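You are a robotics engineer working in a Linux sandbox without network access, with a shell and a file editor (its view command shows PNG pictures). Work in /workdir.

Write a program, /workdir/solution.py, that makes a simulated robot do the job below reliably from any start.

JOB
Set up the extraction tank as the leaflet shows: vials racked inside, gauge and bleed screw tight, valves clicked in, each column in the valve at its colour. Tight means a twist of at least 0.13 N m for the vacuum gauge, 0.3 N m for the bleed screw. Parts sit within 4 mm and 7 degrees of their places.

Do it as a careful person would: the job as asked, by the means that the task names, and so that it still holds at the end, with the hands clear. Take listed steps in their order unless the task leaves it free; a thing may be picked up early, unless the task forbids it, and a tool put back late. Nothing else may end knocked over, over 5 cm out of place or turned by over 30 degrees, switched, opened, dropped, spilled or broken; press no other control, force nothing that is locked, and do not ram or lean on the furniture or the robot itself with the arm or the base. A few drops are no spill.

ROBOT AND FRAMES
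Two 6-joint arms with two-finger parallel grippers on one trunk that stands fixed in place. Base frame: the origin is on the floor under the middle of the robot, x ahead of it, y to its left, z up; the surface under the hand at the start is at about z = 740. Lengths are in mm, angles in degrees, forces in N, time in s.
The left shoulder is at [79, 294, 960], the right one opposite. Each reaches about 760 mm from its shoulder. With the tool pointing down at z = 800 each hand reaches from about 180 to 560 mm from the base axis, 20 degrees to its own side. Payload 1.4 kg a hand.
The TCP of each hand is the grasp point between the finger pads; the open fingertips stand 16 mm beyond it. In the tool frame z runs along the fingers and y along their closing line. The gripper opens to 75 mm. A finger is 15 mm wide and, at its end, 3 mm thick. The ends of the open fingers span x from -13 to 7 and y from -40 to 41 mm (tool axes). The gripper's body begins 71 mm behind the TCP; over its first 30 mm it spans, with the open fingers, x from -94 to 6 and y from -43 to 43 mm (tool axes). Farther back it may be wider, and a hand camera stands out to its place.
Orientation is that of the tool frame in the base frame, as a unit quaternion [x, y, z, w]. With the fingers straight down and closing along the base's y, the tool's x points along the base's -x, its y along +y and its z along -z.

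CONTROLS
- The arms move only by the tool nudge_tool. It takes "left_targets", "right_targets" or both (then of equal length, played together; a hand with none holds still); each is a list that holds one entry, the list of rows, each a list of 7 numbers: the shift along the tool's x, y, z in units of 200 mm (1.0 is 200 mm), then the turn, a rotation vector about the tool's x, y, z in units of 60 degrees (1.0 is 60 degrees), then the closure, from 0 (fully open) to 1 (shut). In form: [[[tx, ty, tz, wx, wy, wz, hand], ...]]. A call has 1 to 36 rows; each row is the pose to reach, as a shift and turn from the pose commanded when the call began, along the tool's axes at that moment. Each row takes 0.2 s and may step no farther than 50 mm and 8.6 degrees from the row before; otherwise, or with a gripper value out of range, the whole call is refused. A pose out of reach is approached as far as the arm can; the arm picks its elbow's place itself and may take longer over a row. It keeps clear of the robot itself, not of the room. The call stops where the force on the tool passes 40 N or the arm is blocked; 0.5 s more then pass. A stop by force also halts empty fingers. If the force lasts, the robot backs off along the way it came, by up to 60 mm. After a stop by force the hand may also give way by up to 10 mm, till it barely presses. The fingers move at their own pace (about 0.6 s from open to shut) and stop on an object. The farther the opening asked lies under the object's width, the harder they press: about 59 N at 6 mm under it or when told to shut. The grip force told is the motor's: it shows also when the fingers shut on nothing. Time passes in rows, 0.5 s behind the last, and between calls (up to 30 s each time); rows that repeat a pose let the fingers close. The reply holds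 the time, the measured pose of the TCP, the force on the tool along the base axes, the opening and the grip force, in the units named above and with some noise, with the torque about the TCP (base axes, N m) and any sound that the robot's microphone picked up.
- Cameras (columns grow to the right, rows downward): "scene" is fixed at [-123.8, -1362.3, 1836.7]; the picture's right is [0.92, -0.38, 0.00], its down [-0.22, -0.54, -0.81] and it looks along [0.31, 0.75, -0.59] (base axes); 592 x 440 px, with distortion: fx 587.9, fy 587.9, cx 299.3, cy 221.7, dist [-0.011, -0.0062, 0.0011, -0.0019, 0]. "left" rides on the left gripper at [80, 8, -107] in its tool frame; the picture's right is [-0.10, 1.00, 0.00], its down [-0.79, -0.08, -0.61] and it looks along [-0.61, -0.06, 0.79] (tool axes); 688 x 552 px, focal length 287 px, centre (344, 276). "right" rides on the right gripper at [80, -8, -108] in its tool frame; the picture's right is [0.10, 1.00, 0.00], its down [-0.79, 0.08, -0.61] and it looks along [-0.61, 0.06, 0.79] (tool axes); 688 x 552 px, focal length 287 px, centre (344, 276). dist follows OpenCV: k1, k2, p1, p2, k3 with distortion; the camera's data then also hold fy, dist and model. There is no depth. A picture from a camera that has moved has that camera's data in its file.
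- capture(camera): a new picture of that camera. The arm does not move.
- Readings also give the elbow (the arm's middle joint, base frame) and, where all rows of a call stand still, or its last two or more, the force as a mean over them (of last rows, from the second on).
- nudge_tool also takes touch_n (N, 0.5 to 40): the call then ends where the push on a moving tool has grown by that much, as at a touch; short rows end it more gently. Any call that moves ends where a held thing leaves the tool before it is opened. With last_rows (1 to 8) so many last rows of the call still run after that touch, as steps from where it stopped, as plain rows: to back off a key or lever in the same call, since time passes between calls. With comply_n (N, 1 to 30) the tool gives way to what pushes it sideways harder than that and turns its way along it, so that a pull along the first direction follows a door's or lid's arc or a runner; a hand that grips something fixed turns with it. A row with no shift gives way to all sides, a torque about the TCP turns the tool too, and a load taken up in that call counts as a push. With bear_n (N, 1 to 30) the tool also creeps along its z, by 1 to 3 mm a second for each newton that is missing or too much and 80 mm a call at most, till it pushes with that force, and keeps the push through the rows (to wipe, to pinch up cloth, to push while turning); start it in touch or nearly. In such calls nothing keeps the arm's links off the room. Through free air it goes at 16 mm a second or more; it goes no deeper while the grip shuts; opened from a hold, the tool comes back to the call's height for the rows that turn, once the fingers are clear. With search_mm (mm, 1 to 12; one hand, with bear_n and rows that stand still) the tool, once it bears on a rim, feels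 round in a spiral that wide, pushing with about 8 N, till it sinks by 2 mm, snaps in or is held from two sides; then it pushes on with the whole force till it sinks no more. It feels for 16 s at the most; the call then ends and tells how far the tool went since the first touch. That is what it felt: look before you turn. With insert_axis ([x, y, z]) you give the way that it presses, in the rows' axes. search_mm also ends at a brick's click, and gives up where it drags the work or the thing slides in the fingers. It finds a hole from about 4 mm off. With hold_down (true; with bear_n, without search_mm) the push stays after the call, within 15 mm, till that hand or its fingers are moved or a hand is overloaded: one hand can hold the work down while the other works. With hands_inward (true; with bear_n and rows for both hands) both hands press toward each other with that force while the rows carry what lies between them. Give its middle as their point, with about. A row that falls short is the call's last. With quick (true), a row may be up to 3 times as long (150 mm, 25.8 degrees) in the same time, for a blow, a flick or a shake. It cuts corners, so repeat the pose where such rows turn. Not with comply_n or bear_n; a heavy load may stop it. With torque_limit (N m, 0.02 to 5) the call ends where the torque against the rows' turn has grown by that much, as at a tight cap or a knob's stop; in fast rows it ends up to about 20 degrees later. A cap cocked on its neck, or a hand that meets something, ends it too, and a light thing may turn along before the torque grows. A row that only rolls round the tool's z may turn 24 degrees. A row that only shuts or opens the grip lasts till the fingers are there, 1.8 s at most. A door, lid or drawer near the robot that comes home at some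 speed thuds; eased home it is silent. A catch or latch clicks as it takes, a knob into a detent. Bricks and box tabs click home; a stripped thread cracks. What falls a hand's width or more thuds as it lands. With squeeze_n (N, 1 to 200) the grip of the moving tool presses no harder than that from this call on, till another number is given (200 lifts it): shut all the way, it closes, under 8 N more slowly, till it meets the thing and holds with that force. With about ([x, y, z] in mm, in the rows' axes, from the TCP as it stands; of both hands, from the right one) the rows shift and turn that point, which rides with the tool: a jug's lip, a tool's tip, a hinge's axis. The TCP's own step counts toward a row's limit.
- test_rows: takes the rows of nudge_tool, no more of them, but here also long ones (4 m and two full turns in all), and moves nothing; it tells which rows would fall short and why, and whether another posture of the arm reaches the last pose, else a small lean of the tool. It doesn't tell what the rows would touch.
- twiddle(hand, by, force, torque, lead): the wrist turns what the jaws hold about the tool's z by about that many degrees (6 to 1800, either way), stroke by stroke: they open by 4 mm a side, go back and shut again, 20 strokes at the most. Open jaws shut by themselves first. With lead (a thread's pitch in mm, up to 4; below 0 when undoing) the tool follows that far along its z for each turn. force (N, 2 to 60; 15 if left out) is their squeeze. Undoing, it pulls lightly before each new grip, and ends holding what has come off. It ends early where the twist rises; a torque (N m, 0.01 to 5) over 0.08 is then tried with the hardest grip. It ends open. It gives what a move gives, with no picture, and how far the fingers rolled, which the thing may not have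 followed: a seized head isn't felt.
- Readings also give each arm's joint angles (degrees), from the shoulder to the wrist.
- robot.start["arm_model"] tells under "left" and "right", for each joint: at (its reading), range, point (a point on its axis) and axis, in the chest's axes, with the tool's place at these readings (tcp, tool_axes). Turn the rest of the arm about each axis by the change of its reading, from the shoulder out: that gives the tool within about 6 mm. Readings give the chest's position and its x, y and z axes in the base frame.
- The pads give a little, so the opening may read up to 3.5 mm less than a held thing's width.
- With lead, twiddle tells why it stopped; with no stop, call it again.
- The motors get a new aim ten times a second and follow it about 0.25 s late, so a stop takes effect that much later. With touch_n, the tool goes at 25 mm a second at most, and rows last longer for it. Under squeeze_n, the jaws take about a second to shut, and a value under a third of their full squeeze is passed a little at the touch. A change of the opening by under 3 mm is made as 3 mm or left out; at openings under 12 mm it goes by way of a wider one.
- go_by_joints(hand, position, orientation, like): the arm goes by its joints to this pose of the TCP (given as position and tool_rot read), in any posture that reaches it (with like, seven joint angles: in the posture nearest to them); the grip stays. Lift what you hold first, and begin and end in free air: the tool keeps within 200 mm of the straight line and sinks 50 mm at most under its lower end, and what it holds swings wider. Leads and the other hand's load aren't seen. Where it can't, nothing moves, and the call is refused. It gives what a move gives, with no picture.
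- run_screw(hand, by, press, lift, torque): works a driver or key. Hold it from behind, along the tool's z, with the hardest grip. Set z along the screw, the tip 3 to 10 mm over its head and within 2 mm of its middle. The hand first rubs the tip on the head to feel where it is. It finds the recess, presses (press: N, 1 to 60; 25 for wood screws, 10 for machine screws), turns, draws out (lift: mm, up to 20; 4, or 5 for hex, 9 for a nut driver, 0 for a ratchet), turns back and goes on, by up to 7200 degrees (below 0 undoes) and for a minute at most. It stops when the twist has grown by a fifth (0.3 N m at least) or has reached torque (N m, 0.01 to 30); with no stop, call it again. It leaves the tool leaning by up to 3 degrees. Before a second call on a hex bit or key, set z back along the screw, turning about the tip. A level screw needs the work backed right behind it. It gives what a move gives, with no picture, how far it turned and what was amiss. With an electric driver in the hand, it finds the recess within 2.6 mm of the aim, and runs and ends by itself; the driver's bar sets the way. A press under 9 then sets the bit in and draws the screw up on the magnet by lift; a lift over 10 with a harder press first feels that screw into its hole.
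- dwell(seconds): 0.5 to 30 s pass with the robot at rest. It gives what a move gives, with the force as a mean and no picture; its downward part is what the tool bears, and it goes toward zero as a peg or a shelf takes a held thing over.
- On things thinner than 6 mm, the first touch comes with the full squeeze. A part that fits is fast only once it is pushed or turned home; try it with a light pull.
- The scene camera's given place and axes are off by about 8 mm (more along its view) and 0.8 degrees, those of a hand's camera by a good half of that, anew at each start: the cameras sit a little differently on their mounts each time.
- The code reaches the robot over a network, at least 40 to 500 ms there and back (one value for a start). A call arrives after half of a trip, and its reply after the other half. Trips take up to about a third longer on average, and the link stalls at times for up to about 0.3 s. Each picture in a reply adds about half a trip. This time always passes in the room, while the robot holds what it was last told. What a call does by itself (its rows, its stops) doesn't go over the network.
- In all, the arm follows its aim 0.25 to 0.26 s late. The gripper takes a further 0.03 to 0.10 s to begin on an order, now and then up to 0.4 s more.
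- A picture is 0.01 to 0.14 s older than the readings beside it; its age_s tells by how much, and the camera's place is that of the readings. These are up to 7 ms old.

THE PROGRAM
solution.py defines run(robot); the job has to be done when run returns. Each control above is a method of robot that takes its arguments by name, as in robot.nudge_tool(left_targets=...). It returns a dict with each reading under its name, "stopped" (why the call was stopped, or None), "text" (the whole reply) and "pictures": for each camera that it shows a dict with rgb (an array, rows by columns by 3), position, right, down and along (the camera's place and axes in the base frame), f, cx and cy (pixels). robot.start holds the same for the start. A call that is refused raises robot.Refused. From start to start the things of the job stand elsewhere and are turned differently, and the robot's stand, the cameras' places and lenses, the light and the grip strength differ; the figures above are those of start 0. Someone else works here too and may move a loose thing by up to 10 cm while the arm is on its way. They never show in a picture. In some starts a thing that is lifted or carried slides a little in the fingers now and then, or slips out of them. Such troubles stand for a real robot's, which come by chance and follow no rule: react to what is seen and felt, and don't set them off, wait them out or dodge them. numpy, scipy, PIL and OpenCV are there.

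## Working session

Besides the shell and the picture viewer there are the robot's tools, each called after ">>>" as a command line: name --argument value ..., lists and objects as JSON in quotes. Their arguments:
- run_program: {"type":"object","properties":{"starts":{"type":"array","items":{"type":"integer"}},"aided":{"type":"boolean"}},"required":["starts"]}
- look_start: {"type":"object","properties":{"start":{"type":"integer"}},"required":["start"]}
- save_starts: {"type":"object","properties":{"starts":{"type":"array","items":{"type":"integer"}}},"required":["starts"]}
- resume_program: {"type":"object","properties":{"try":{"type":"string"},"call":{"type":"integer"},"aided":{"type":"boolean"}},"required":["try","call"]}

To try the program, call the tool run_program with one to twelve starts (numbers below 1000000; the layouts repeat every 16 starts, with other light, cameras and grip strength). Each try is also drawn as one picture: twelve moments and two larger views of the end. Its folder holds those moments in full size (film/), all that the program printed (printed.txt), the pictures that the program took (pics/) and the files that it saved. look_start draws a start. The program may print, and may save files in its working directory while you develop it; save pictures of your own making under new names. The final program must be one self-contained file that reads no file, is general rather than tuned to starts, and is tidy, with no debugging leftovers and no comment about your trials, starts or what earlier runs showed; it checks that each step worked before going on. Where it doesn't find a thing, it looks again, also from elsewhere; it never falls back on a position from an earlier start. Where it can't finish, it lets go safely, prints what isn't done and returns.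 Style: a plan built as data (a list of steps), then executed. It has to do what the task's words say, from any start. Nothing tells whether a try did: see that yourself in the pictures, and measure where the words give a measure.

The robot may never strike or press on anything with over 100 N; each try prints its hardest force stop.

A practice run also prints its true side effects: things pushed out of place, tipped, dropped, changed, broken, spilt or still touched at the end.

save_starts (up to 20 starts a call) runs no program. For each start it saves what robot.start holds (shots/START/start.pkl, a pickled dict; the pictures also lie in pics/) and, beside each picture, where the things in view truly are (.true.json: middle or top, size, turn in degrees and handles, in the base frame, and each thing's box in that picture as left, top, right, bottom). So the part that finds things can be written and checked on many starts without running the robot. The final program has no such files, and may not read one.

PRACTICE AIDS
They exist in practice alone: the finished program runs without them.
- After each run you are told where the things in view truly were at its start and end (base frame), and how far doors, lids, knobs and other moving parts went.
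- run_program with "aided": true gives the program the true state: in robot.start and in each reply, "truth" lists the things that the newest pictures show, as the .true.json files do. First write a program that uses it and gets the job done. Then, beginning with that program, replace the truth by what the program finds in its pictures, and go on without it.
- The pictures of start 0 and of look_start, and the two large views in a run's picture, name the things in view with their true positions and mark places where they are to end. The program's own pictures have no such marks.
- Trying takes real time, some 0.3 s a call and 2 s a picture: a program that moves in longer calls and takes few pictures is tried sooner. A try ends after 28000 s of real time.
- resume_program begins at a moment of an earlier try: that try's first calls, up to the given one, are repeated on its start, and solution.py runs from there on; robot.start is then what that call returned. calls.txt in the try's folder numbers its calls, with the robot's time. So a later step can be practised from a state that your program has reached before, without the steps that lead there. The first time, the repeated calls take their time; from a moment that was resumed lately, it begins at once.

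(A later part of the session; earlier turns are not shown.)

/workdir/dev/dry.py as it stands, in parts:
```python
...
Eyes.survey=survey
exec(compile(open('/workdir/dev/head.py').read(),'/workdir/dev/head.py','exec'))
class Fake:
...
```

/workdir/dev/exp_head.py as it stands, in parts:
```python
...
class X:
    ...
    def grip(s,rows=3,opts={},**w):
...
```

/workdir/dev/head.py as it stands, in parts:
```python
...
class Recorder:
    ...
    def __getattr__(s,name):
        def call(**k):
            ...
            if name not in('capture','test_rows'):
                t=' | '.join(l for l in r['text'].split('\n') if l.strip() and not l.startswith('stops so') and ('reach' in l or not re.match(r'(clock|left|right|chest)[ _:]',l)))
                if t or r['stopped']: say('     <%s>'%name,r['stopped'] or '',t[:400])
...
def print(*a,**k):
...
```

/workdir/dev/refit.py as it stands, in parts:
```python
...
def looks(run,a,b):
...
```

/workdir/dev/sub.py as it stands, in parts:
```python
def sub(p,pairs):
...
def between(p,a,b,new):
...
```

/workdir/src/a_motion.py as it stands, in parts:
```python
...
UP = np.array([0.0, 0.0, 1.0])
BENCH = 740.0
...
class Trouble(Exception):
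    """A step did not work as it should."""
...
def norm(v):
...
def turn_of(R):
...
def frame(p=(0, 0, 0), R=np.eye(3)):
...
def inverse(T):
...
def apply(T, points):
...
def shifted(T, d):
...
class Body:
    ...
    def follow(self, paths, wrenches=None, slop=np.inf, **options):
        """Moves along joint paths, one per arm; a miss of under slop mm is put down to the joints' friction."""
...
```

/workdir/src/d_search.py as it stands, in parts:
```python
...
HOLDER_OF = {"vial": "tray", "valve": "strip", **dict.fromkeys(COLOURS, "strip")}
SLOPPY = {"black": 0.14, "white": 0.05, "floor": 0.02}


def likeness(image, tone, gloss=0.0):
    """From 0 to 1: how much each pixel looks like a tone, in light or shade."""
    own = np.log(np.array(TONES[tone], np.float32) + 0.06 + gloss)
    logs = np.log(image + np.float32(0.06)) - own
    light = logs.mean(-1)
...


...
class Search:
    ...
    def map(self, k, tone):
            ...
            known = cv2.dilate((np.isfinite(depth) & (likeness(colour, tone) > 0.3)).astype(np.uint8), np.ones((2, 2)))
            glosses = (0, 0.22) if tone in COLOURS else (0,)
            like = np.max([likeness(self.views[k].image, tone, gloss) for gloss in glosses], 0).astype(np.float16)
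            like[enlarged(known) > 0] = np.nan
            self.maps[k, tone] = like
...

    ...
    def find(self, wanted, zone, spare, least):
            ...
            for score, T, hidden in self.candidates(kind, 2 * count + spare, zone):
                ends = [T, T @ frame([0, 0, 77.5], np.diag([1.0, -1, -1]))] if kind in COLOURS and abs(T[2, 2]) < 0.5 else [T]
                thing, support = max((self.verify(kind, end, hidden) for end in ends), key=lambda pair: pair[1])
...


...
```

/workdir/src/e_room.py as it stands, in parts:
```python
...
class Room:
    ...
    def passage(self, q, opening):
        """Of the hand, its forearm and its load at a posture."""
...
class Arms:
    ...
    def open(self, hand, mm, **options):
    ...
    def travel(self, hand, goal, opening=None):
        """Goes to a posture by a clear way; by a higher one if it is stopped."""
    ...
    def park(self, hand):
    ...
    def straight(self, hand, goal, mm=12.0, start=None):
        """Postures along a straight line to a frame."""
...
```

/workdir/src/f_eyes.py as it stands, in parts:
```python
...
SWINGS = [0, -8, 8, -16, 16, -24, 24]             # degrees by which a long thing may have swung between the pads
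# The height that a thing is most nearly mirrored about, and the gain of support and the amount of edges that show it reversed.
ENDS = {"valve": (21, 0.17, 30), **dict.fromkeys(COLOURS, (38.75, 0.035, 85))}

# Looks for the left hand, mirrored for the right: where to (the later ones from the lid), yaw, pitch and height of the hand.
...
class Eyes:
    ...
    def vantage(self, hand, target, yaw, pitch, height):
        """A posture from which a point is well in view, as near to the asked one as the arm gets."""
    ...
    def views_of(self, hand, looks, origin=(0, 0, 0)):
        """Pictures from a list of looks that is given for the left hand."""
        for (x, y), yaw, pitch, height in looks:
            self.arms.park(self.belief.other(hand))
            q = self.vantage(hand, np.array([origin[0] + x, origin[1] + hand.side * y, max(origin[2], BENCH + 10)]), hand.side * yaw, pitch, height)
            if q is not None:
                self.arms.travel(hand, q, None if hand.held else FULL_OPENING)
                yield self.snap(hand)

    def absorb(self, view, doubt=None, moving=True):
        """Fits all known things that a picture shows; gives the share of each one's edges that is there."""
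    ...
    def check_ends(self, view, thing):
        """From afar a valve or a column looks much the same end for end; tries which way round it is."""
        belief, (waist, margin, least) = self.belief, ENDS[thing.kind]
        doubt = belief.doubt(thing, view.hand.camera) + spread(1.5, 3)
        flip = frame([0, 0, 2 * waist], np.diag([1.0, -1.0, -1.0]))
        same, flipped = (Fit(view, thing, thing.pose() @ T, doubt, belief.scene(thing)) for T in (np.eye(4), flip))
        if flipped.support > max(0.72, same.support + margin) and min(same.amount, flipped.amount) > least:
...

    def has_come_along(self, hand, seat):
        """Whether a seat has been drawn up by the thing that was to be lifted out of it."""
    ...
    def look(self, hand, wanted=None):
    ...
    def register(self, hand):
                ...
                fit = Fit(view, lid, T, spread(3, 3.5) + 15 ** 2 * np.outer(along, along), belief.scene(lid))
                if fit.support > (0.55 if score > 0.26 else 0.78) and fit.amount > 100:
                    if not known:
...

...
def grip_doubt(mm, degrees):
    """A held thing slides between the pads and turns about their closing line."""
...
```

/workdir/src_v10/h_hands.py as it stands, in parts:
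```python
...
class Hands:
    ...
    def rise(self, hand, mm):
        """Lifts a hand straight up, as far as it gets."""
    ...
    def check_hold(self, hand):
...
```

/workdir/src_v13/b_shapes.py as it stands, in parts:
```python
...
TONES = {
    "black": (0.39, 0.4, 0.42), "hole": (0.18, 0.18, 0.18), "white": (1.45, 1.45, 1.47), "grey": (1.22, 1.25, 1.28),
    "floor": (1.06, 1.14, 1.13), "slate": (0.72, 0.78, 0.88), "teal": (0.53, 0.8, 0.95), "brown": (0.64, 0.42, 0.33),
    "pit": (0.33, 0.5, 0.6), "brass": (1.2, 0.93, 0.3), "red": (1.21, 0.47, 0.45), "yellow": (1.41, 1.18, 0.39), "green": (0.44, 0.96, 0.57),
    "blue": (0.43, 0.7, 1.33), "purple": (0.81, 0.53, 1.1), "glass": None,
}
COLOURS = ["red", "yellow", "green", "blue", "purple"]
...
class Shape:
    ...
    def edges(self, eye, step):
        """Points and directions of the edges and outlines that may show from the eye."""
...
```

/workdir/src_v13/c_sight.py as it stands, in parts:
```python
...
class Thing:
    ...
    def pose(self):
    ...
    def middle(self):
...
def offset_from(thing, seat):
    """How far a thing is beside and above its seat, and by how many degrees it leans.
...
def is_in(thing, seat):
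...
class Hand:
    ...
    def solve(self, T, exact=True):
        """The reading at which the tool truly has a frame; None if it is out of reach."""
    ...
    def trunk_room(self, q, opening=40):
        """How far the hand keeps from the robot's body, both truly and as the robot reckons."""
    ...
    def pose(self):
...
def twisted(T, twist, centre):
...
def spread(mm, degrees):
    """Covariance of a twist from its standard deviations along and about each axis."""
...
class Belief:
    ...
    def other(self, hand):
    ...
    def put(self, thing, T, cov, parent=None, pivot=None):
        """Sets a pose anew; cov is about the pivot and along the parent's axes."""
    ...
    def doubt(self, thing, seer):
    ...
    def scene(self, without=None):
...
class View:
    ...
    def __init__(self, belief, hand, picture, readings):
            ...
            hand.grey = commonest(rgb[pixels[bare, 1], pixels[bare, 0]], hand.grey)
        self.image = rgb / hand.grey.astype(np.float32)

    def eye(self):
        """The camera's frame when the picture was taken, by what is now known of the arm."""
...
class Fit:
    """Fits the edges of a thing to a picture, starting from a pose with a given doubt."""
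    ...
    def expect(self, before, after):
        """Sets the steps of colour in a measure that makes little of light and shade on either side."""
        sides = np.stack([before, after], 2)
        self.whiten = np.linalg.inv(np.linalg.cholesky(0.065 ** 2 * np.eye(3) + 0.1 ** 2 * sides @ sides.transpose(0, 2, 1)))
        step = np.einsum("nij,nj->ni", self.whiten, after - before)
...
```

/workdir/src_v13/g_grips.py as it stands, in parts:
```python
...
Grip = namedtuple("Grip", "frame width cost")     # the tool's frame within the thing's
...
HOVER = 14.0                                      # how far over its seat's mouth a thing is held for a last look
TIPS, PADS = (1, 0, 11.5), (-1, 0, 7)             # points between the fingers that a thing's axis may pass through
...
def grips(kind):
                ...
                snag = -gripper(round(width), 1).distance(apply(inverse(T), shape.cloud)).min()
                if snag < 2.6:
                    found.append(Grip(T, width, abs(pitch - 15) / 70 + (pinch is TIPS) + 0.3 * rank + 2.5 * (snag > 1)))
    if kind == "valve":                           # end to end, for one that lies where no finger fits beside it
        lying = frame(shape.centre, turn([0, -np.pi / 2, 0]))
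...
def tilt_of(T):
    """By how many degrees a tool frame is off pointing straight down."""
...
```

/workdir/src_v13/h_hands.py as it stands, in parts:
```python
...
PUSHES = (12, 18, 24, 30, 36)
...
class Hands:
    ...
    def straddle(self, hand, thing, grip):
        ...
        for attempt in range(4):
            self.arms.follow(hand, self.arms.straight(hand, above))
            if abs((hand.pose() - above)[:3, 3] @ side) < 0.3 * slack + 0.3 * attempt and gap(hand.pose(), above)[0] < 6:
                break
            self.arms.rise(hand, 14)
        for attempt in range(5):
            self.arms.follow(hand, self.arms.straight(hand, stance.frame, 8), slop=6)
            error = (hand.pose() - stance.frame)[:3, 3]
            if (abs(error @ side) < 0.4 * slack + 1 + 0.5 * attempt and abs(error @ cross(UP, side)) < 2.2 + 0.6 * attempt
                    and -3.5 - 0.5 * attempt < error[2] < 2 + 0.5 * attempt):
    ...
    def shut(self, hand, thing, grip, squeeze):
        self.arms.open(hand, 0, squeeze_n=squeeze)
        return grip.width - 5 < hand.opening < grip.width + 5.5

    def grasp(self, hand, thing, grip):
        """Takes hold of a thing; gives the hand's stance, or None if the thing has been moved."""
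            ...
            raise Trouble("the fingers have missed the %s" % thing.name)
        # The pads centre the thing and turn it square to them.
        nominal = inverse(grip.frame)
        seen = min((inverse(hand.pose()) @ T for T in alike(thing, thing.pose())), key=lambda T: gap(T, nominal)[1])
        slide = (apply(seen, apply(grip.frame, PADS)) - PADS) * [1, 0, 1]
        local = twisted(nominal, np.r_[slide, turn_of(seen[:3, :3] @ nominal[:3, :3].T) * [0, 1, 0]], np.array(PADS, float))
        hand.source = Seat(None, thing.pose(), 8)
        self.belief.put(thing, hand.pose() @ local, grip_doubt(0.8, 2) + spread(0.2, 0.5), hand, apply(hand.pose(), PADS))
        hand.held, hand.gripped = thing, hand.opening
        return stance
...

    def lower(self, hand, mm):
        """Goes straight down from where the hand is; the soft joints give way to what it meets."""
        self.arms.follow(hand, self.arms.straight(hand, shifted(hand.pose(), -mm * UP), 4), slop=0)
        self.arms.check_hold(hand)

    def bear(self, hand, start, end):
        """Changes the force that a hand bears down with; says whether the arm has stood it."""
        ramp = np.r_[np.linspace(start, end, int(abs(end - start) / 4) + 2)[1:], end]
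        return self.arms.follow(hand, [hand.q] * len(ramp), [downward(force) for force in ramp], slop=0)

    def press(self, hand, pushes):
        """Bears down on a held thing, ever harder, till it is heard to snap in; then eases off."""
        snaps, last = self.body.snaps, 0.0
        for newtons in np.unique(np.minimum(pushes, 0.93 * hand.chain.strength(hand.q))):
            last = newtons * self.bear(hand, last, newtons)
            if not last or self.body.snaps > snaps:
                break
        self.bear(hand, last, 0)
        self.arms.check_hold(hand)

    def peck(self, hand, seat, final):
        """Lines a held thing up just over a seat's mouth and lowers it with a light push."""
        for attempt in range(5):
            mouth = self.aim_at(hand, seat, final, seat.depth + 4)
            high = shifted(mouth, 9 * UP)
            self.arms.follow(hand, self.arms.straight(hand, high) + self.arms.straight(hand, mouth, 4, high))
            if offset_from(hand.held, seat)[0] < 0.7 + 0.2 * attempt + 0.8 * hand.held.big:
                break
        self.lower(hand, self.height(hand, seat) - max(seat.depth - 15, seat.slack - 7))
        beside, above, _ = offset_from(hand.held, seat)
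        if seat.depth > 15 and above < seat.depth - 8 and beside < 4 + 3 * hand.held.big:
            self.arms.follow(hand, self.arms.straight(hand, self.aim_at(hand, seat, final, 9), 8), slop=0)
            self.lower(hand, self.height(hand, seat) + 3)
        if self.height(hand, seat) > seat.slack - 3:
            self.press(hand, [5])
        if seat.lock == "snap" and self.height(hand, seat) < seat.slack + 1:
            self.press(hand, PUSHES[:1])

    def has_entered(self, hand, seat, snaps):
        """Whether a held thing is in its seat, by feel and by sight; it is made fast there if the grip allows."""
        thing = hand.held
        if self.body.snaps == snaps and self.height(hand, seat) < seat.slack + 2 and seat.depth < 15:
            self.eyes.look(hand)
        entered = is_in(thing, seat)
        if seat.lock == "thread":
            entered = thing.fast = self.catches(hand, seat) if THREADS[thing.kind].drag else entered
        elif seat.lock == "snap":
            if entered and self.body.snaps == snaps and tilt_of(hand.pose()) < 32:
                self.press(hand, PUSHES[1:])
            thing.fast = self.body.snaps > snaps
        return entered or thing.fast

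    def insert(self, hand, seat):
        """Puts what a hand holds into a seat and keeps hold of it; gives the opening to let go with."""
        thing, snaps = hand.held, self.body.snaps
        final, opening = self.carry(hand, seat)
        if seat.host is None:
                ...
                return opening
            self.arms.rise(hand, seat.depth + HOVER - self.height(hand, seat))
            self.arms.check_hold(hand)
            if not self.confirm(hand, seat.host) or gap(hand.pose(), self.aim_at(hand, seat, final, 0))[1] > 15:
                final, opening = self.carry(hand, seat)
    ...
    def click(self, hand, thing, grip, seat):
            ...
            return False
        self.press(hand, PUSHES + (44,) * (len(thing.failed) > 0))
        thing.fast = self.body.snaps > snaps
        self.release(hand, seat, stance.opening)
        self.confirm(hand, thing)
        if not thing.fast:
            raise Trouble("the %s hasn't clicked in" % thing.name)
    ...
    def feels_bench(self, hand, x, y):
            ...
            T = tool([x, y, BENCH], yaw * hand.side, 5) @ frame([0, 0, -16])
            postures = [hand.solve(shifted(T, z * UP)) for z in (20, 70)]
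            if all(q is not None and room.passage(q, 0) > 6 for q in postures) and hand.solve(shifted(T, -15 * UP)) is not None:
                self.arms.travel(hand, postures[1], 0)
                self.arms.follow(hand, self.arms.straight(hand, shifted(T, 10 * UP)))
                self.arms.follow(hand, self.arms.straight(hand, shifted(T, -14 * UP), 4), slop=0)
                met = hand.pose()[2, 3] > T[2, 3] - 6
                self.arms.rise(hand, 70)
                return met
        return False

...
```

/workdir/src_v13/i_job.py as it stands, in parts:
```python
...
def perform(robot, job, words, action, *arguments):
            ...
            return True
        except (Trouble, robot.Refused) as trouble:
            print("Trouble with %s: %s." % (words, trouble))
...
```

```bash
cd /workdir; export OPENBLAS_NUM_THREADS=1; cat > /tmp/p2.py <<'E'
from sub import *
sub('src/d_search.py',[
('''def likeness(image, tone, gloss=0.0):
    """From 0 to 1: how much each pixel looks like a tone, in light or shade."""
    own = np.log(np.array(TONES[tone], np.float32) + 0.06 + gloss)
''','''def likeness(image, tone, gloss=0.0, ceiling=np.inf):
    """From 0 to 1: how much each pixel looks like a tone, in light or shade."""
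    own = np.log(np.minimum(np.array(TONES[tone]) + gloss, ceiling) + 0.06).astype(np.float32)
'''),
('''            glosses = (0, 0.22) if tone in COLOURS else (0,)
            like = np.max([likeness(self.views[k].image, tone, gloss) for gloss in glosses], 0).astype(np.float16)
''','''            view, glosses = self.views[k], (0, 0.22) if tone in COLOURS else (0,)
            like = np.max([likeness(view.image, tone, gloss, view.ceiling) for gloss in glosses], 0).astype(np.float16)
'''),
])
sub('src/c_sight.py',[
('''        self.image = rgb / hand.grey.astype(np.float32)
''','''        self.image, self.ceiling = rgb / hand.grey.astype(np.float32), 255 / hand.grey
'''),
('''        sides = np.stack([before, after], 2)
''','''        before, after = np.minimum(before, self.view.ceiling), np.minimum(after, self.view.ceiling)
        sides = np.stack([before, after], 2)
'''),
])
sub('src/f_eyes.py',[
('if fit.support > (0.55 if score > 0.26 else 0.78) and fit.amount > 100:','if fit.support > (0.55 if score > 0.26 else 0.78) and fit.amount > 60:'),
('''        for (x, y), yaw, pitch, height in looks:
            self.arms.park(self.belief.other(hand))
            q = self.vantage(hand, np.array([origin[0] + x, origin[1] + hand.side * y, max(origin[2], BENCH + 10)]), hand.side * yaw, pitch, height)
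''','''        for (x, y), yaw, pitch, height in looks:
            self.arms.park(self.belief.other(hand))
            target = np.array([origin[0] + x, origin[1] + hand.side * y, max(origin[2], BENCH + 10)])
            q = self.vantage(hand, target, hand.side * yaw, pitch, height)
'''),
])
between('src/h_hands.py','    def lower(self','    def bear(self','''    def lower(self, hand, mm):
        """Goes straight down from where the hand is, till it lags; the soft joints give way to what it meets."""
        start = hand.pose()
        for down in np.linspace(0, mm, int(abs(mm) / 12.5) + 2)[1:]:
            self.arms.follow(hand, self.arms.straight(hand, shifted(start, -down * UP), 4), slop=0)
            self.arms.check_hold(hand)
            if (start - hand.pose())[2, 3] < down - 6:
                return

    def sink(self, hand, seat, final):
        """Guides a held thing down a deep seat, a little at a time, till it is near the bottom or held up."""
        while (height := self.height(hand, seat)) > 14:
            step = min(20 if hand.held.big else 11, height - 7)
            self.arms.follow(hand, self.arms.straight(hand, self.aim_at(hand, seat, final, height - step), 6), slop=0)
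            if self.height(hand, seat) > height - 0.35 * step:
                return
        self.lower(hand, self.height(hand, seat) + 3)

''')
between('src/h_hands.py','    def peck(self','    def insert(self','''    def peck(self, hand, seat, final):
        """Lines a held thing up just over a seat's mouth and lowers it with a light push."""
        for attempt in range(5):
            mouth = self.aim_at(hand, seat, final, seat.depth + 4)
            high = shifted(mouth, 9 * UP)
            self.arms.follow(hand, self.arms.straight(hand, high) + self.arms.straight(hand, mouth, 4, high), slop=5)
            if offset_from(hand.held, seat)[0] < 0.7 + 0.2 * attempt + 0.8 * hand.held.big:
                break
        self.lower(hand, self.height(hand, seat) - max(seat.depth - 15, seat.slack - 7))
        if seat.depth > 15:
            if hand.held.big:
                self.eyes.look(hand)
            beside, above, _ = offset_from(hand.held, seat)
            if above < seat.depth - 8 and beside < 4 + 3 * hand.held.big:
                self.sink(hand, seat, final)
        if self.height(hand, seat) > seat.slack - 3:
            self.press(hand, [5])
        if seat.lock == "snap" and self.height(hand, seat) < seat.slack + 1:
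            self.press(hand, PUSHES[:1])

    def has_entered(self, hand, seat, snaps):
        """Whether a held thing is in its seat, by feel and by sight; it is made fast there if the grip allows."""
        thing = hand.held
        if self.body.snaps == snaps and self.height(hand, seat) < seat.slack + 2 and seat.depth < 15:
            self.eyes.look(hand)
        beside, above, lean = offset_from(thing, seat)
        entered = is_in(thing, seat) or not thing.big and beside < 7 and -5 < above < seat.slack - 1.5 and lean < 15
        if seat.lock == "thread":
            entered = thing.fast = self.catches(hand, seat) if THREADS[thing.kind].drag else entered
        elif seat.lock == "snap":
            if entered and self.body.snaps == snaps and tilt_of(hand.pose()) < 32:
                self.press(hand, PUSHES[1:])
            thing.fast = self.body.snaps > snaps
        return entered or thing.fast

''')
sub('src/h_hands.py',[
('''            self.arms.rise(hand, seat.depth + HOVER - self.height(hand, seat))
            self.arms.check_hold(hand)
''','''            lift = seat.depth + HOVER - self.height(hand, seat)
            self.arms.rise(hand, lift)
            self.arms.check_hold(hand)
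            if not thing.big and self.eyes.has_come_along(hand, seat):
                self.lower(hand, lift + 2)
                return opening
'''),
('''        self.press(hand, PUSHES + (44,) * (len(thing.failed) > 0))
        thing.fast = self.body.snaps > snaps
        self.release(hand, seat, stance.opening)
        self.confirm(hand, thing)
''','''        self.press(hand, PUSHES + (42,) * (len(thing.failed) > 0))
        self.release(hand, seat, stance.opening)
        thing.fast = self.body.snaps > snaps
        self.confirm(hand, thing)
'''),
('''            postures = [hand.solve(shifted(T, z * UP)) for z in (20, 70)]
            if all(q is not None and room.passage(q, 0) > 6 for q in postures) and hand.solve(shifted(T, -15 * UP)) is not None:
                self.arms.travel(hand, postures[1], 0)
                self.arms.follow(hand, self.arms.straight(hand, shifted(T, 10 * UP)))
                self.arms.follow(hand, self.arms.straight(hand, shifted(T, -14 * UP), 4), slop=0)
                met = hand.pose()[2, 3] > T[2, 3] - 6
                self.arms.rise(hand, 70)
                return met
''','''            under, *over = [hand.solve(shifted(T, z * UP)) for z in (-15, 20, 70)]
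            if all(q is not None and room.passage(q, 0) > 6 for q in over) and under is not None and hand.trunk_room(under, 20) > 22:
                self.arms.travel(hand, over[1], 0)
                self.arms.follow(hand, self.arms.straight(hand, shifted(T, 10 * UP)))
                done = self.arms.follow(hand, self.arms.straight(hand, shifted(T, -14 * UP), 4), slop=0)
                met = (done or bool(self.body.stop)) and abs(hand.pose()[2, 3] - T[2, 3]) < 6
                self.arms.rise(hand, 70)
                return met
'''),
])
sub('src/i_job.py',[('except (Trouble, robot.Refused) as trouble:','except (Trouble, robot.Refused, np.linalg.LinAlgError) as trouble:')])
sub('dev/head.py',[("not l.startswith('stops so')","not l.startswith(('stops so','hardest'))")])
E
PYTHONPATH=dev python /tmp/p2.py; grep -m2 hardest runs/013_start17/log.txt | cut -c1-200
cat > dev/t_slid.py <<'E'
"""t_slid.py run prev,call ...: take the held thing's in-hand pose from look prev, and look at call"""
from refit import *
for arg in sys.argv[1:]:
    run,kind,a,b=arg.split(','); a,b=int(a),int(b); rel=None
    for k,B,eyes,v in looks(run,a-1,b):
        t=min(eyes.parts[kind],key=lambda t:1e9 if t.lost else norm(t.middle()-v.hand.pose()[:3,3]))
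        if k==a: rel=inverse(v.eye())@t.pose()
        if k==b:
            B.cov[:]=0; B.put(t,v.eye()@rel,grip_doubt(1,2)+spread(.2,.5),v.hand,v.hand.pose()[:3,3]); v.hand.held=t; before=t.local.copy(); t0=time.time()
            f=Fit(v,t,t.pose(),B.doubt(t,v.hand.camera)+spread(1.5,.4 if t.big else 2),B.scene(t)); sh=eyes.absorb(v)
            print(arg,'plain %.2f'%f.support,'-> %.2f'%sh[t],(t.local-before)[:3,3],np.degrees(turn_of(t.local[:3,:3]@before[:3,:3].T)),'%.1fs'%(time.time()-t0)); v.hand.held=None
E
python dev/t_slid.py 013_start19,rack,65,65 013_start19,rack,65,67 013_start22,rack,86,95 013_start22,rack,86,103 013_start22,rack,86,131 013_start22,rack,84,86 013_start18,valve,542,544 013_start18,valve,542,554
```

```text
 587  1343      <nudge_tool>  the right forearm leant on something, up to 39 N | hardest press of base, trunk or arm so far: 39 N
 588  1344      <nudge_tool> stopped in row 3 (right hand): the arm was blocked (forearm on something outside); the commanded pose is now the measured one the right forearm leant on something, up to 2
013_start19,rack,65,65 plain 0.36 -> 0.66 [ 2.   12.74 -5.47] [-14.02   0.53   6.08] 0.6s
013_start19,rack,65,67 plain 0.46 -> 0.46 [0. 0. 0.] [0. 0. 0.] 0.7s
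013_start22,rack,86,95 plain 0.44 -> 0.60 [-16.91   0.56   3.93] [ -0.42 -17.93   0.28] 0.8s
013_start22,rack,86,103 plain 0.45 -> 0.61 [-17.74   0.57   4.03] [ -0.54 -18.9    0.2 ] 0.8s
013_start22,rack,86,131 plain 0.38 -> 0.60 [-18.81   0.7    3.87] [ -0.66 -20.2    0.3 ] 0.8s
013_start22,rack,84,86 plain 0.88 -> 0.88 [ 2.95 -0.18 -3.27] [ 0.1   1.02 -0.09] 0.3s
013_start18,valve,542,544 plain 0.79 -> 0.79 [-3.44  0.05 -1.63] [-0.09 -6.74 -0.19] 0.4s
013_start18,valve,542,554 plain 0.65 -> 0.82 [-3.42  0.17 -4.74] [ -0.32 -10.83   0.47] 0.4s
```

```bash
cd /workdir; export OPENBLAS_NUM_THREADS=1; cat > /tmp/p3.py <<'E'
from sub import *
E_='''# The height that a thing is most nearly mirrored about, and the gain of support and the amount of edges that show it reversed.
ENDS = {"valve": (21, 0.17, 30), **dict.fromkeys(COLOURS, (38.75, 0.035, 85))}
'''
sub('src/f_eyes.py',[(E_,''),
('''        belief, (waist, margin, least) = self.belief, ENDS[thing.kind]
        doubt = belief.doubt(thing, view.hand.camera) + spread(1.5, 3)
        flip = frame([0, 0, 2 * waist], np.diag([1.0, -1.0, -1.0]))
''','''        belief, (_, margin, least), flip = self.belief, ENDS[thing.kind], end_for_end(thing.kind)
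        doubt = belief.doubt(thing, view.hand.camera) + spread(1.5, 3)
''')])
sub('src/d_search.py',[
('''SLOPPY = {"black": 0.14, "white": 0.05, "floor": 0.02}
''','''SLOPPY = {"black": 0.14, "white": 0.05, "floor": 0.02}
'''+E_+'''

def end_for_end(kind):
    return frame([0, 0, 2 * ENDS[kind][0]], np.diag([1.0, -1.0, -1.0]))
'''),
('''[T, T @ frame([0, 0, 77.5], np.diag([1.0, -1, -1]))] if kind in COLOURS and abs(T[2, 2]) < 0.5 else [T]''','''[T, T @ end_for_end(kind)] if kind in ENDS and abs(T[2, 2]) < 0.5 else [T]'''),
])
sub('src/g_grips.py',[
('''                if snag < 2.6:
                    found.append(Grip(T, width, abs(pitch - 15) / 70 + (pinch is TIPS) + 0.3 * rank + 2.5 * (snag > 1)))
''','''                end_on = kind == "valve" and -60 < pitch < -20           # the camera would look down its axis
                if snag < 2.6:
                    found.append(Grip(T, width, abs(pitch - 15) / 70 + (pinch is TIPS) + 0.3 * rank + 2.5 * (snag > 1) + 3 * end_on))
''')])
sub('src/h_hands.py',[
('''            self.arms.follow(hand, self.arms.straight(hand, stance.frame, 8), slop=6)
''','''            self.arms.follow(hand, self.arms.straight(hand, stance.frame, 8), slop=6)
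            stopped = self.body.stop
'''),
('''            self.arms.follow(hand, self.arms.straight(hand, above))
        raise Trouble("the fingers don't''','''            self.arms.follow(hand, self.arms.straight(hand, above))
            if stopped or attempt and error[2] > 6:
                break
        raise Trouble("the fingers don't'''),
('''        self.arms.open(hand, 0, squeeze_n=squeeze)
        return grip''','''        self.arms.open(hand, 0, squeeze_n=squeeze)
        if self.body.stop:
            self.arms.open(hand, 0)
        return grip'''),
('''        # The pads centre the thing and turn it square to them.
''','''        # The pads centre the thing and turn it square to them, unless they have caught a long one by its edges.
'''),
('''        local = twisted(nominal, np.r_[slide, turn_of(seen[:3, :3] @ nominal[:3, :3].T) * [0, 1, 0]], np.array(PADS, float))
''','''        askew = thing.big and hand.opening > grip.width + 0.6
        local = twisted(nominal, np.r_[slide, turn_of(seen[:3, :3] @ nominal[:3, :3].T) * [askew, 1, askew]], np.array(PADS, float))
'''),
('''        self.belief.put(thing, hand.pose() @ local, grip_doubt(0.8, 2) + spread(0.2, 0.5), hand, apply(hand.pose(), PADS))
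''','''        doubt = grip_doubt(0.8, 2) + (spread(1, 4) if askew else spread(0.2, 0.5))
        self.belief.put(thing, hand.pose() @ local, doubt, hand, apply(hand.pose(), PADS))
'''),
])
E
PYTHONPATH=dev python /tmp/p3.py; cat dev/dry.py
```

```text
"""dry run of the plan on a saved world: ideal arms, no pictures. args: S or S:seed (a loose thing is moved now and then)"""
import sys,pickle,glob,os
src=''.join(open(f).read() for f in sorted(glob.glob('/workdir/src/*.py')))
open('/tmp/all.py','w').write(src); os.chdir('/tmp'); exec(compile(src,'/tmp/all.py','exec'))
WIDTH=[0]
def follow(self,paths,wrenches=None,slop=0,**o):
    for n,p in paths.items():
        d=self.drives[n]; d.q=d.aim=d.motors=np.array(p[-1]); d.opening=WIDTH[0] if d.closure>=1 else 75*(1-d.closure)
        d.torque=np.array([0,0,.2+(TURNS.pop() if 'torque_limit' in o and TURNS else 'torque_limit' in o)])
        assert d.q.shape==(6,)
    return True
TURNS=[]
Body.follow=follow
Body.send=lambda s,aims,**o:follow(s,aims)
Body.take=lambda s,r:r
Eyes.look=lambda s,h,*a,**k:{}
Eyes.snap=lambda s,h:None
Eyes.absorb=lambda s,v,*a,**k:{t:1 for t in s.belief.known()}
_g=Hands.shut
def shut(s,h,t,g,*a,**k): WIDTH[0]=g.width; return _g(s,h,t,g,*a,**k)
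Hands.shut=shut
_p=Hands.press
def press(s,h,pushes): _p(s,h,pushes); s.body.snaps+=len(pushes)>1
Hands.press=press
_d=Hands.draw
def draw(s,*a,**k): WIDTH[0]=7; return _d(s,*a,**k)
Hands.draw=draw
_t=Hands.screw_down
def screw_down(s,t,seat,tq): TURNS[:]=[0,0]; h=_t(s,t,seat,tq); t.local=seat.frame; return h
Hands.screw_down=screw_down
_f=Hands.feels_bench
def feels(s,h,x,y):
    rise=Arms.rise; Arms.rise=lambda *a:(rise(*a),OK.append(1)); OK=[]
    try: _f(s,h,x,y)
    finally: Arms.rise=rise
    return bool(OK) and x>EDGE[0]
Hands.feels_bench=feels; EDGE=[0]
def scatter(B,t,rnd,far=100):
    "someone moves a loose thing"
    T=t.pose(); others=[o for o in B.known() if o is not t]
    for _ in range(200):
        a=rnd.uniform(0,6.3); d=rnd.uniform(40,far)*np.array([np.cos(a),np.sin(a),0]); N=turned(T,t.middle(),rnd.uniform(-1,1)*(15 if t.big else 180)); N=shifted(N,d)
        if t.sunk_to>BENCH+5 and not t.big: return
        c=apply(N,t.shape.cloud)
        if c[:,0].min()>EDGE[0]+10 and c[:,0].max()<720 and all(o.shape.distance(apply(inverse(o.pose()),c)).min()>6 for o in others): t.local=N; say('SCATTER',t.kind,t.middle()); return
def survey(self):
    B=self.belief; W=pickle.load(open(f'/workdir/dev/world{S}.pkl','rb'))
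    for t,(k,T,sunk,lost) in zip(B.things[2:],W['things']):
        if not lost: B.put(t,T,spread(1,1)); t.sunk_to=sunk
    for n,(e,c) in W['hands'].items(): B.hands[n].errors=e
    EDGE[0]=self.parts['tank'][0].local[0,3]-335
    if SEED:
        rnd=np.random.default_rng(SEED*100+S)
        for t in B.known():
            if t.kind in('valve','gauge','screw',*COLOURS) and rnd.random()<.5: scatter(B,t,rnd)
        for h in B.hands.values(): h.errors[:6]=np.radians(rnd.normal(size=6)*[.7,.7,.7,2.2,1.3,1.8])
    B.area=self.extent()
Eyes.survey=survey
exec(compile(open('/workdir/dev/head.py').read(),'/workdir/dev/head.py','exec'))
class Fake:
    Refused=KeyError
    def __init__(s,st): s.start=st
    def __getattr__(s,n): return lambda **k:dict(text='',stopped=None)
for A in sys.argv[1:]:
    S,SEED=map(int,(A+':0').split(':')[:2])
    LOG=open(f'/tmp/dry{A}.txt','w'); _print('==',A,flush=True); execute(Fake(pickle.load(open(f'/workdir/shots/{S}/start.pkl','rb'))),PLAN)
```

```bash
cd /workdir; ls; wc -l src/*.py; cat dev/dry.py; cat dev/build.sh
```

```text
dev
old
pics
runs
shots
solution.py
src
src_ctx3
src_v10
src_v12
src_v13
start0
v
   306 src/a_motion.py
   183 src/b_shapes.py
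   505 src/c_sight.py
   260 src/d_search.py
   178 src/e_room.py
   348 src/f_eyes.py
   212 src/g_grips.py
   538 src/h_hands.py
   194 src/i_job.py
  2724 total
"""dry run of the plan on a saved world: ideal arms, no pictures. args: S or S:seed (a loose thing is moved now and then)"""
import sys,pickle,glob,os
src=''.join(open(f).read() for f in sorted(glob.glob('/workdir/src/*.py')))
open('/tmp/all.py','w').write(src); os.chdir('/tmp'); exec(compile(src,'/tmp/all.py','exec'))
WIDTH=[0]
def follow(self,paths,wrenches=None,slop=0,**o):
    for n,p in paths.items():
        d=self.drives[n]; d.q=d.aim=d.motors=np.array(p[-1]); d.opening=WIDTH[0] if d.closure>=1 else 75*(1-d.closure)
        d.torque=np.array([0,0,.2+(TURNS.pop() if 'torque_limit' in o and TURNS else 'torque_limit' in o)])
        assert d.q.shape==(6,)
    return True
TURNS=[]
Body.follow=follow
Body.send=lambda s,aims,**o:follow(s,aims)
Body.take=lambda s,r:r
Eyes.look=lambda s,h,*a,**k:{}
Eyes.snap=lambda s,h:None
Eyes.absorb=lambda s,v,*a,**k:{t:1 for t in s.belief.known()}
_g=Hands.shut
def shut(s,h,t,g,*a,**k): WIDTH[0]=g.width; return _g(s,h,t,g,*a,**k)
Hands.shut=shut
_p=Hands.press
def press(s,h,pushes): _p(s,h,pushes); s.body.snaps+=len(pushes)>1
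Hands.press=press
_d=Hands.draw
def draw(s,*a,**k): WIDTH[0]=7; return _d(s,*a,**k)
Hands.draw=draw
_t=Hands.screw_down
def screw_down(s,t,seat,tq): TURNS[:]=[0,0]; h=_t(s,t,seat,tq); t.local=seat.frame; return h
Hands.screw_down=screw_down
_f=Hands.feels_bench
def feels(s,h,x,y):
    rise=Arms.rise; Arms.rise=lambda *a:(rise(*a),OK.append(1)); OK=[]
    try: _f(s,h,x,y)
    finally: Arms.rise=rise
    return bool(OK) and x>EDGE[0]
Hands.feels_bench=feels; EDGE=[0]
def scatter(B,t,rnd,far=100):
    "someone moves a loose thing"
    T=t.pose(); others=[o for o in B.known() if o is not t]
    for _ in range(200):
        a=rnd.uniform(0,6.3); d=rnd.uniform(40,far)*np.array([np.cos(a),np.sin(a),0]); N=turned(T,t.middle(),rnd.uniform(-1,1)*(15 if t.big else 180)); N=shifted(N,d)
        if t.sunk_to>BENCH+5 and not t.big: return
        c=apply(N,t.shape.cloud)
        if c[:,0].min()>EDGE[0]+10 and c[:,0].max()<720 and all(o.shape.distance(apply(inverse(o.pose()),c)).min()>6 for o in others): t.local=N; say('SCATTER',t.kind,t.middle()); return
def survey(self):
    B=self.belief; W=pickle.load(open(f'/workdir/dev/world{S}.pkl','rb'))
    for t,(k,T,sunk,lost) in zip(B.things[2:],W['things']):
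        if not lost: B.put(t,T,spread(1,1)); t.sunk_to=sunk
    for n,(e,c) in W['hands'].items(): B.hands[n].errors=e
    EDGE[0]=self.parts['tank'][0].local[0,3]-335
    if SEED:
        rnd=np.random.default_rng(SEED*100+S)
        for t in B.known():
            if t.kind in('valve','gauge','screw',*COLOURS) and rnd.random()<.5: scatter(B,t,rnd)
        for h in B.hands.values(): h.errors[:6]=np.radians(rnd.normal(size=6)*[.7,.7,.7,2.2,1.3,1.8])
    B.area=self.extent()
Eyes.survey=survey
exec(compile(open('/workdir/dev/head.py').read(),'/workdir/dev/head.py','exec'))
class Fake:
    Refused=KeyError
    def __init__(s,st): s.start=st
    def __getattr__(s,n): return lambda **k:dict(text='',stopped=None)
for A in sys.argv[1:]:
    S,SEED=map(int,(A+':0').split(':')[:2])
    LOG=open(f'/tmp/dry{A}.txt','w'); _print('==',A,flush=True); execute(Fake(pickle.load(open(f'/workdir/shots/{S}/start.pkl','rb'))),PLAN)
#!/bin/bash
cd /workdir; cat src/*.py "$@" > solution.py; python -c "import ast;ast.parse(open('solution.py').read())"; wc -l solution.py
```

```bash
cd /workdir; cat src/i_job.py
```

```text
# ---------------------------------------------------------------- the job

class Job:
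    """The steps of the leaflet. Each one looks at what is done already, so it can be run again."""

    def __init__(self, robot):
        self.body = Body(robot)
        self.belief = Belief(self.body, robot.start["pictures"])
        self.arms = Arms(self.body, self.belief)
        self.eyes = Eyes(self.body, self.belief, self.arms)
        self.hands = Hands(self.body, self.belief, self.arms, self.eyes)
        self.parts = self.eyes.parts
        self.tank, self.rack, self.lid = (self.parts[kind][0] for kind in ("tank", "rack", "lid"))

    def survey(self):
        if self.belief.area is None:
            self.eyes.survey()
        for thing in (self.tank, self.rack):
            self.eyes.review(thing)

    def feel_edge(self, wanted, y):
        """Feels how far toward a wanted x the bench goes on in front of the parts."""
        area, hand = self.belief.area, self.belief.hands["left" if y > 0 else "right"]
        for x in np.arange(max(wanted, area[0, 0] - 80), area[0, 0] - 12, 16):
            if self.hands.feels_bench(hand, x, y):
                area[0, 0] = x
                return

    def berth(self, thing, wanted, sliding, stuck):
        """The frame nearest to a wanted x that a long thing can take, and the small parts that are in its way."""
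        start, others = thing.pose(), [other for other in self.belief.known() if other.parent is None and other is not thing]
        outline = Shape(brick(thing.shape.half[0], thing.shape.half[1], (-10, 200), "black"))
        clouds = [apply(other.pose(), other.shape.cloud) for other in others]
        fixed = np.array([other.big or other in stuck for other in others])
        R = spin(90 * np.sign(start[1, 0]))
        best = start[0, 3] - 8, start, []
        for aside in range(-40, 41, 5):
            for x in np.arange(max(wanted, self.belief.area[0, 0] + 0.55 * thing.shape.half[1]), best[0], 3):
                goal = frame([x, start[1, 3] + aside, BENCH], R)
                way = [inverse(blend(start, goal, s)) for s in (np.linspace(0.3, 1, 4) if sliding else [1])]
                touched = np.array([min(outline.distance(apply(T, cloud)).min() for T in way) for cloud in clouds]) < 6 + 2 * sliding
                if not (touched & fixed).any():
                    cost = x + 0.15 * abs(aside) + 15 * touched.sum()
                    if cost < best[0]:
                        best = cost, goal, [other for other, hit in zip(others, touched) if hit]
                    break
        return best[1:]

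    def lane(self, places):
        return np.abs(places[:, 1] - self.tank.middle()[1]) < 200

    def draw_tank(self, wanted):
        """Makes room in front of the tank and slides it toward the robot."""
        self.eyes.review(self.tank)
        if self.tank.pose()[0, 3] < wanted + 10:
            return
        row = [thing for thing in (self.rack, self.lid) if thing.parent is None and thing.middle()[0] < self.tank.middle()[0]]
        row = sorted(row, key=lambda thing: thing.middle()[0]) + [self.tank]
        gaps = [a.shape.half[1] + b.shape.half[1] + 10 for a, b in zip(row, row[1:])]
        self.feel_edge(wanted - sum(gaps) - 0.55 * row[0].shape.half[1], row[0].middle()[1])
        stuck = []
        for k, thing in enumerate(row):
            for _ in range(7):
                self.eyes.review(thing)
                goal, in_the_way = self.berth(thing, wanted - sum(gaps[k:]), thing is self.tank, stuck)
                if thing.pose()[0, 3] - goal[0, 3] < 10:
                    break
                if in_the_way:
                    stuck += [other for other in in_the_way if not self.hands.put_aside(other, self.lane, self.port(0))]
                elif thing is self.tank:
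                    self.hands.draw(thing, goal)
                else:
                    self.hands.move(thing, Seat(None, goal, 8))

    def in_tank(self, thing, height, depth, slack):
        """Sees to it that the rack or the lid is in the tank, whichever way round it lies now."""
        self.eyes.review(thing)
        flipped = thing.pose()[:3, 0] @ self.tank.pose()[:3, 0] < 0
        self.hands.bring(thing, Seat(self.tank, frame([0, 0, height], spin(180 * flipped)), depth, slack))

    def from_left(self, k):
        """The number of the port that is the kth from the robot's left."""
        return k if self.lid.pose()[1, 0] < 0 else len(SLOTS) - 1 - k

    def port(self, k):
        return Seat(self.lid, frame([SLOTS[self.from_left(k)], 0, 15.6]), 10, 8.8, "snap")

    def bring_one(self, kind, seat):
        """Sees to it that one of several like things is in a seat, taking the handiest that can be got."""
        def bother(thing):
            if thing.lost:
                return np.inf
            if thing.fast or thing.parent is seat.host:
                return 0
            return thing.middle()[0] + 300 * (thing.pose()[2, 2] < 0.9) + 100 * len(thing.failed)

        free = [thing for thing in self.parts[kind] if thing.goal is None or gap(thing.goal.frame, seat.frame)[0] < 1]
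        for thing in free:
            thing.goal = None
        *first, last = sorted(free, key=bother)[:2]
        for thing in first:
            try:
                return self.hands.bring(thing, seat)
            except Trouble as trouble:
                if thing.parent is seat.host:
                    raise
                print("Taking another %s, since %s." % (kind, trouble))
                thing.goal = None
                self.hands.recover()
        self.hands.bring(last, seat)

    def set_rack(self):
        self.in_tank(self.rack, 13.5, 80, 5.5)

    def rack_vial(self, k):
        self.bring_one("vial", Seat(self.rack, frame([SLOTS[k], 0, 5]), 46.7, 4))

    def set_lid(self):
        self.in_tank(self.lid, 88.5, 6, 3.3)

    def screw_on(self, kind, x, slack):
        thing, seat = self.parts[kind][0], Seat(self.lid, frame([x, 0, 26]), 11, slack, "thread")
        self.set_lid()
        self.hands.bring(thing, seat)
        self.hands.tighten(thing, seat)

    def click_valve(self, k):
        self.set_lid()
        self.bring_one("valve", self.port(k))

    def set_column(self, k):
        self.set_lid()
        k = self.from_left(k)
        self.hands.bring(self.parts[COLOURS[k]][0], Seat(self.lid, frame([SLOTS[k], 0, 38.6]), 9, 4.5))

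    def inspect(self, *kinds):
        """Looks the tank over from several sides, and puts right what isn't in its place."""
        for _ in range(3):
            place = apply(self.tank.pose(), 100 * UP)
            sights = self.eyes.circle(self.eyes.nearest_hand(place), place)
            amiss = [thing for kind in kinds for thing in self.parts[kind]
                     if not (is_seated(thing, thing.goal) and self.eyes.shows(thing, sights))]
            for thing in amiss:
                self.eyes.relocate(thing)
            amiss = [thing for thing in amiss if not is_seated(thing, thing.goal)]
            if not amiss:
                return
            for thing in amiss:
                self.hands.bring(thing, thing.goal)
        raise Trouble("the %s doesn't stay in its place" % amiss[0].name)

    def stand_clear(self):
        self.hands.recover()
        for hand in self.belief.hands.values():
            self.arms.park(hand)


PLAN = [
    ("finding the parts", Job.survey),
    ("drawing the tank within reach", Job.draw_tank, 470),
    ("the rack in the tank", Job.set_rack),
    ("drawing the tank nearer", Job.draw_tank, 400),
    *[("vial %d in the rack" % (k + 1), Job.rack_vial, k) for k in range(5)],
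    ("checking the vials", Job.inspect, "rack", "vial"),
    ("the lid on the tank", Job.set_lid),
    ("the vacuum gauge screwed tight", Job.screw_on, "gauge", -STUD, 7),
    ("the bleed screw screwed tight", Job.screw_on, "screw", STUD, 11),
    *[("valve %d clicked in" % (k + 1), Job.click_valve, k) for k in range(5)],
    *[("column %d in its valve" % (k + 1), Job.set_column, k) for k in range(5)],
    ("checking the lid and the columns", Job.inspect, "lid", *COLOURS),
]


def perform(robot, job, words, action, *arguments):
    """Runs a step, up to three times; says whether it has worked."""
    for _ in range(3):
        try:
            job.hands.recover()
            action(job, *arguments)
            return True
        except (Trouble, robot.Refused, np.linalg.LinAlgError) as trouble:
            print("Trouble with %s: %s." % (words, trouble))
    return False


def run(robot):
    job = Job(robot)
    done = next((k for k, step in enumerate(PLAN) if not perform(robot, job, *step)), len(PLAN))
    perform(robot, job, "standing clear", Job.stand_clear)
    if done < len(PLAN):
        print("Not done: %s." % "; ".join(step[0] for step in PLAN[done:]))
    else:
        print("The tank is set up.")
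```

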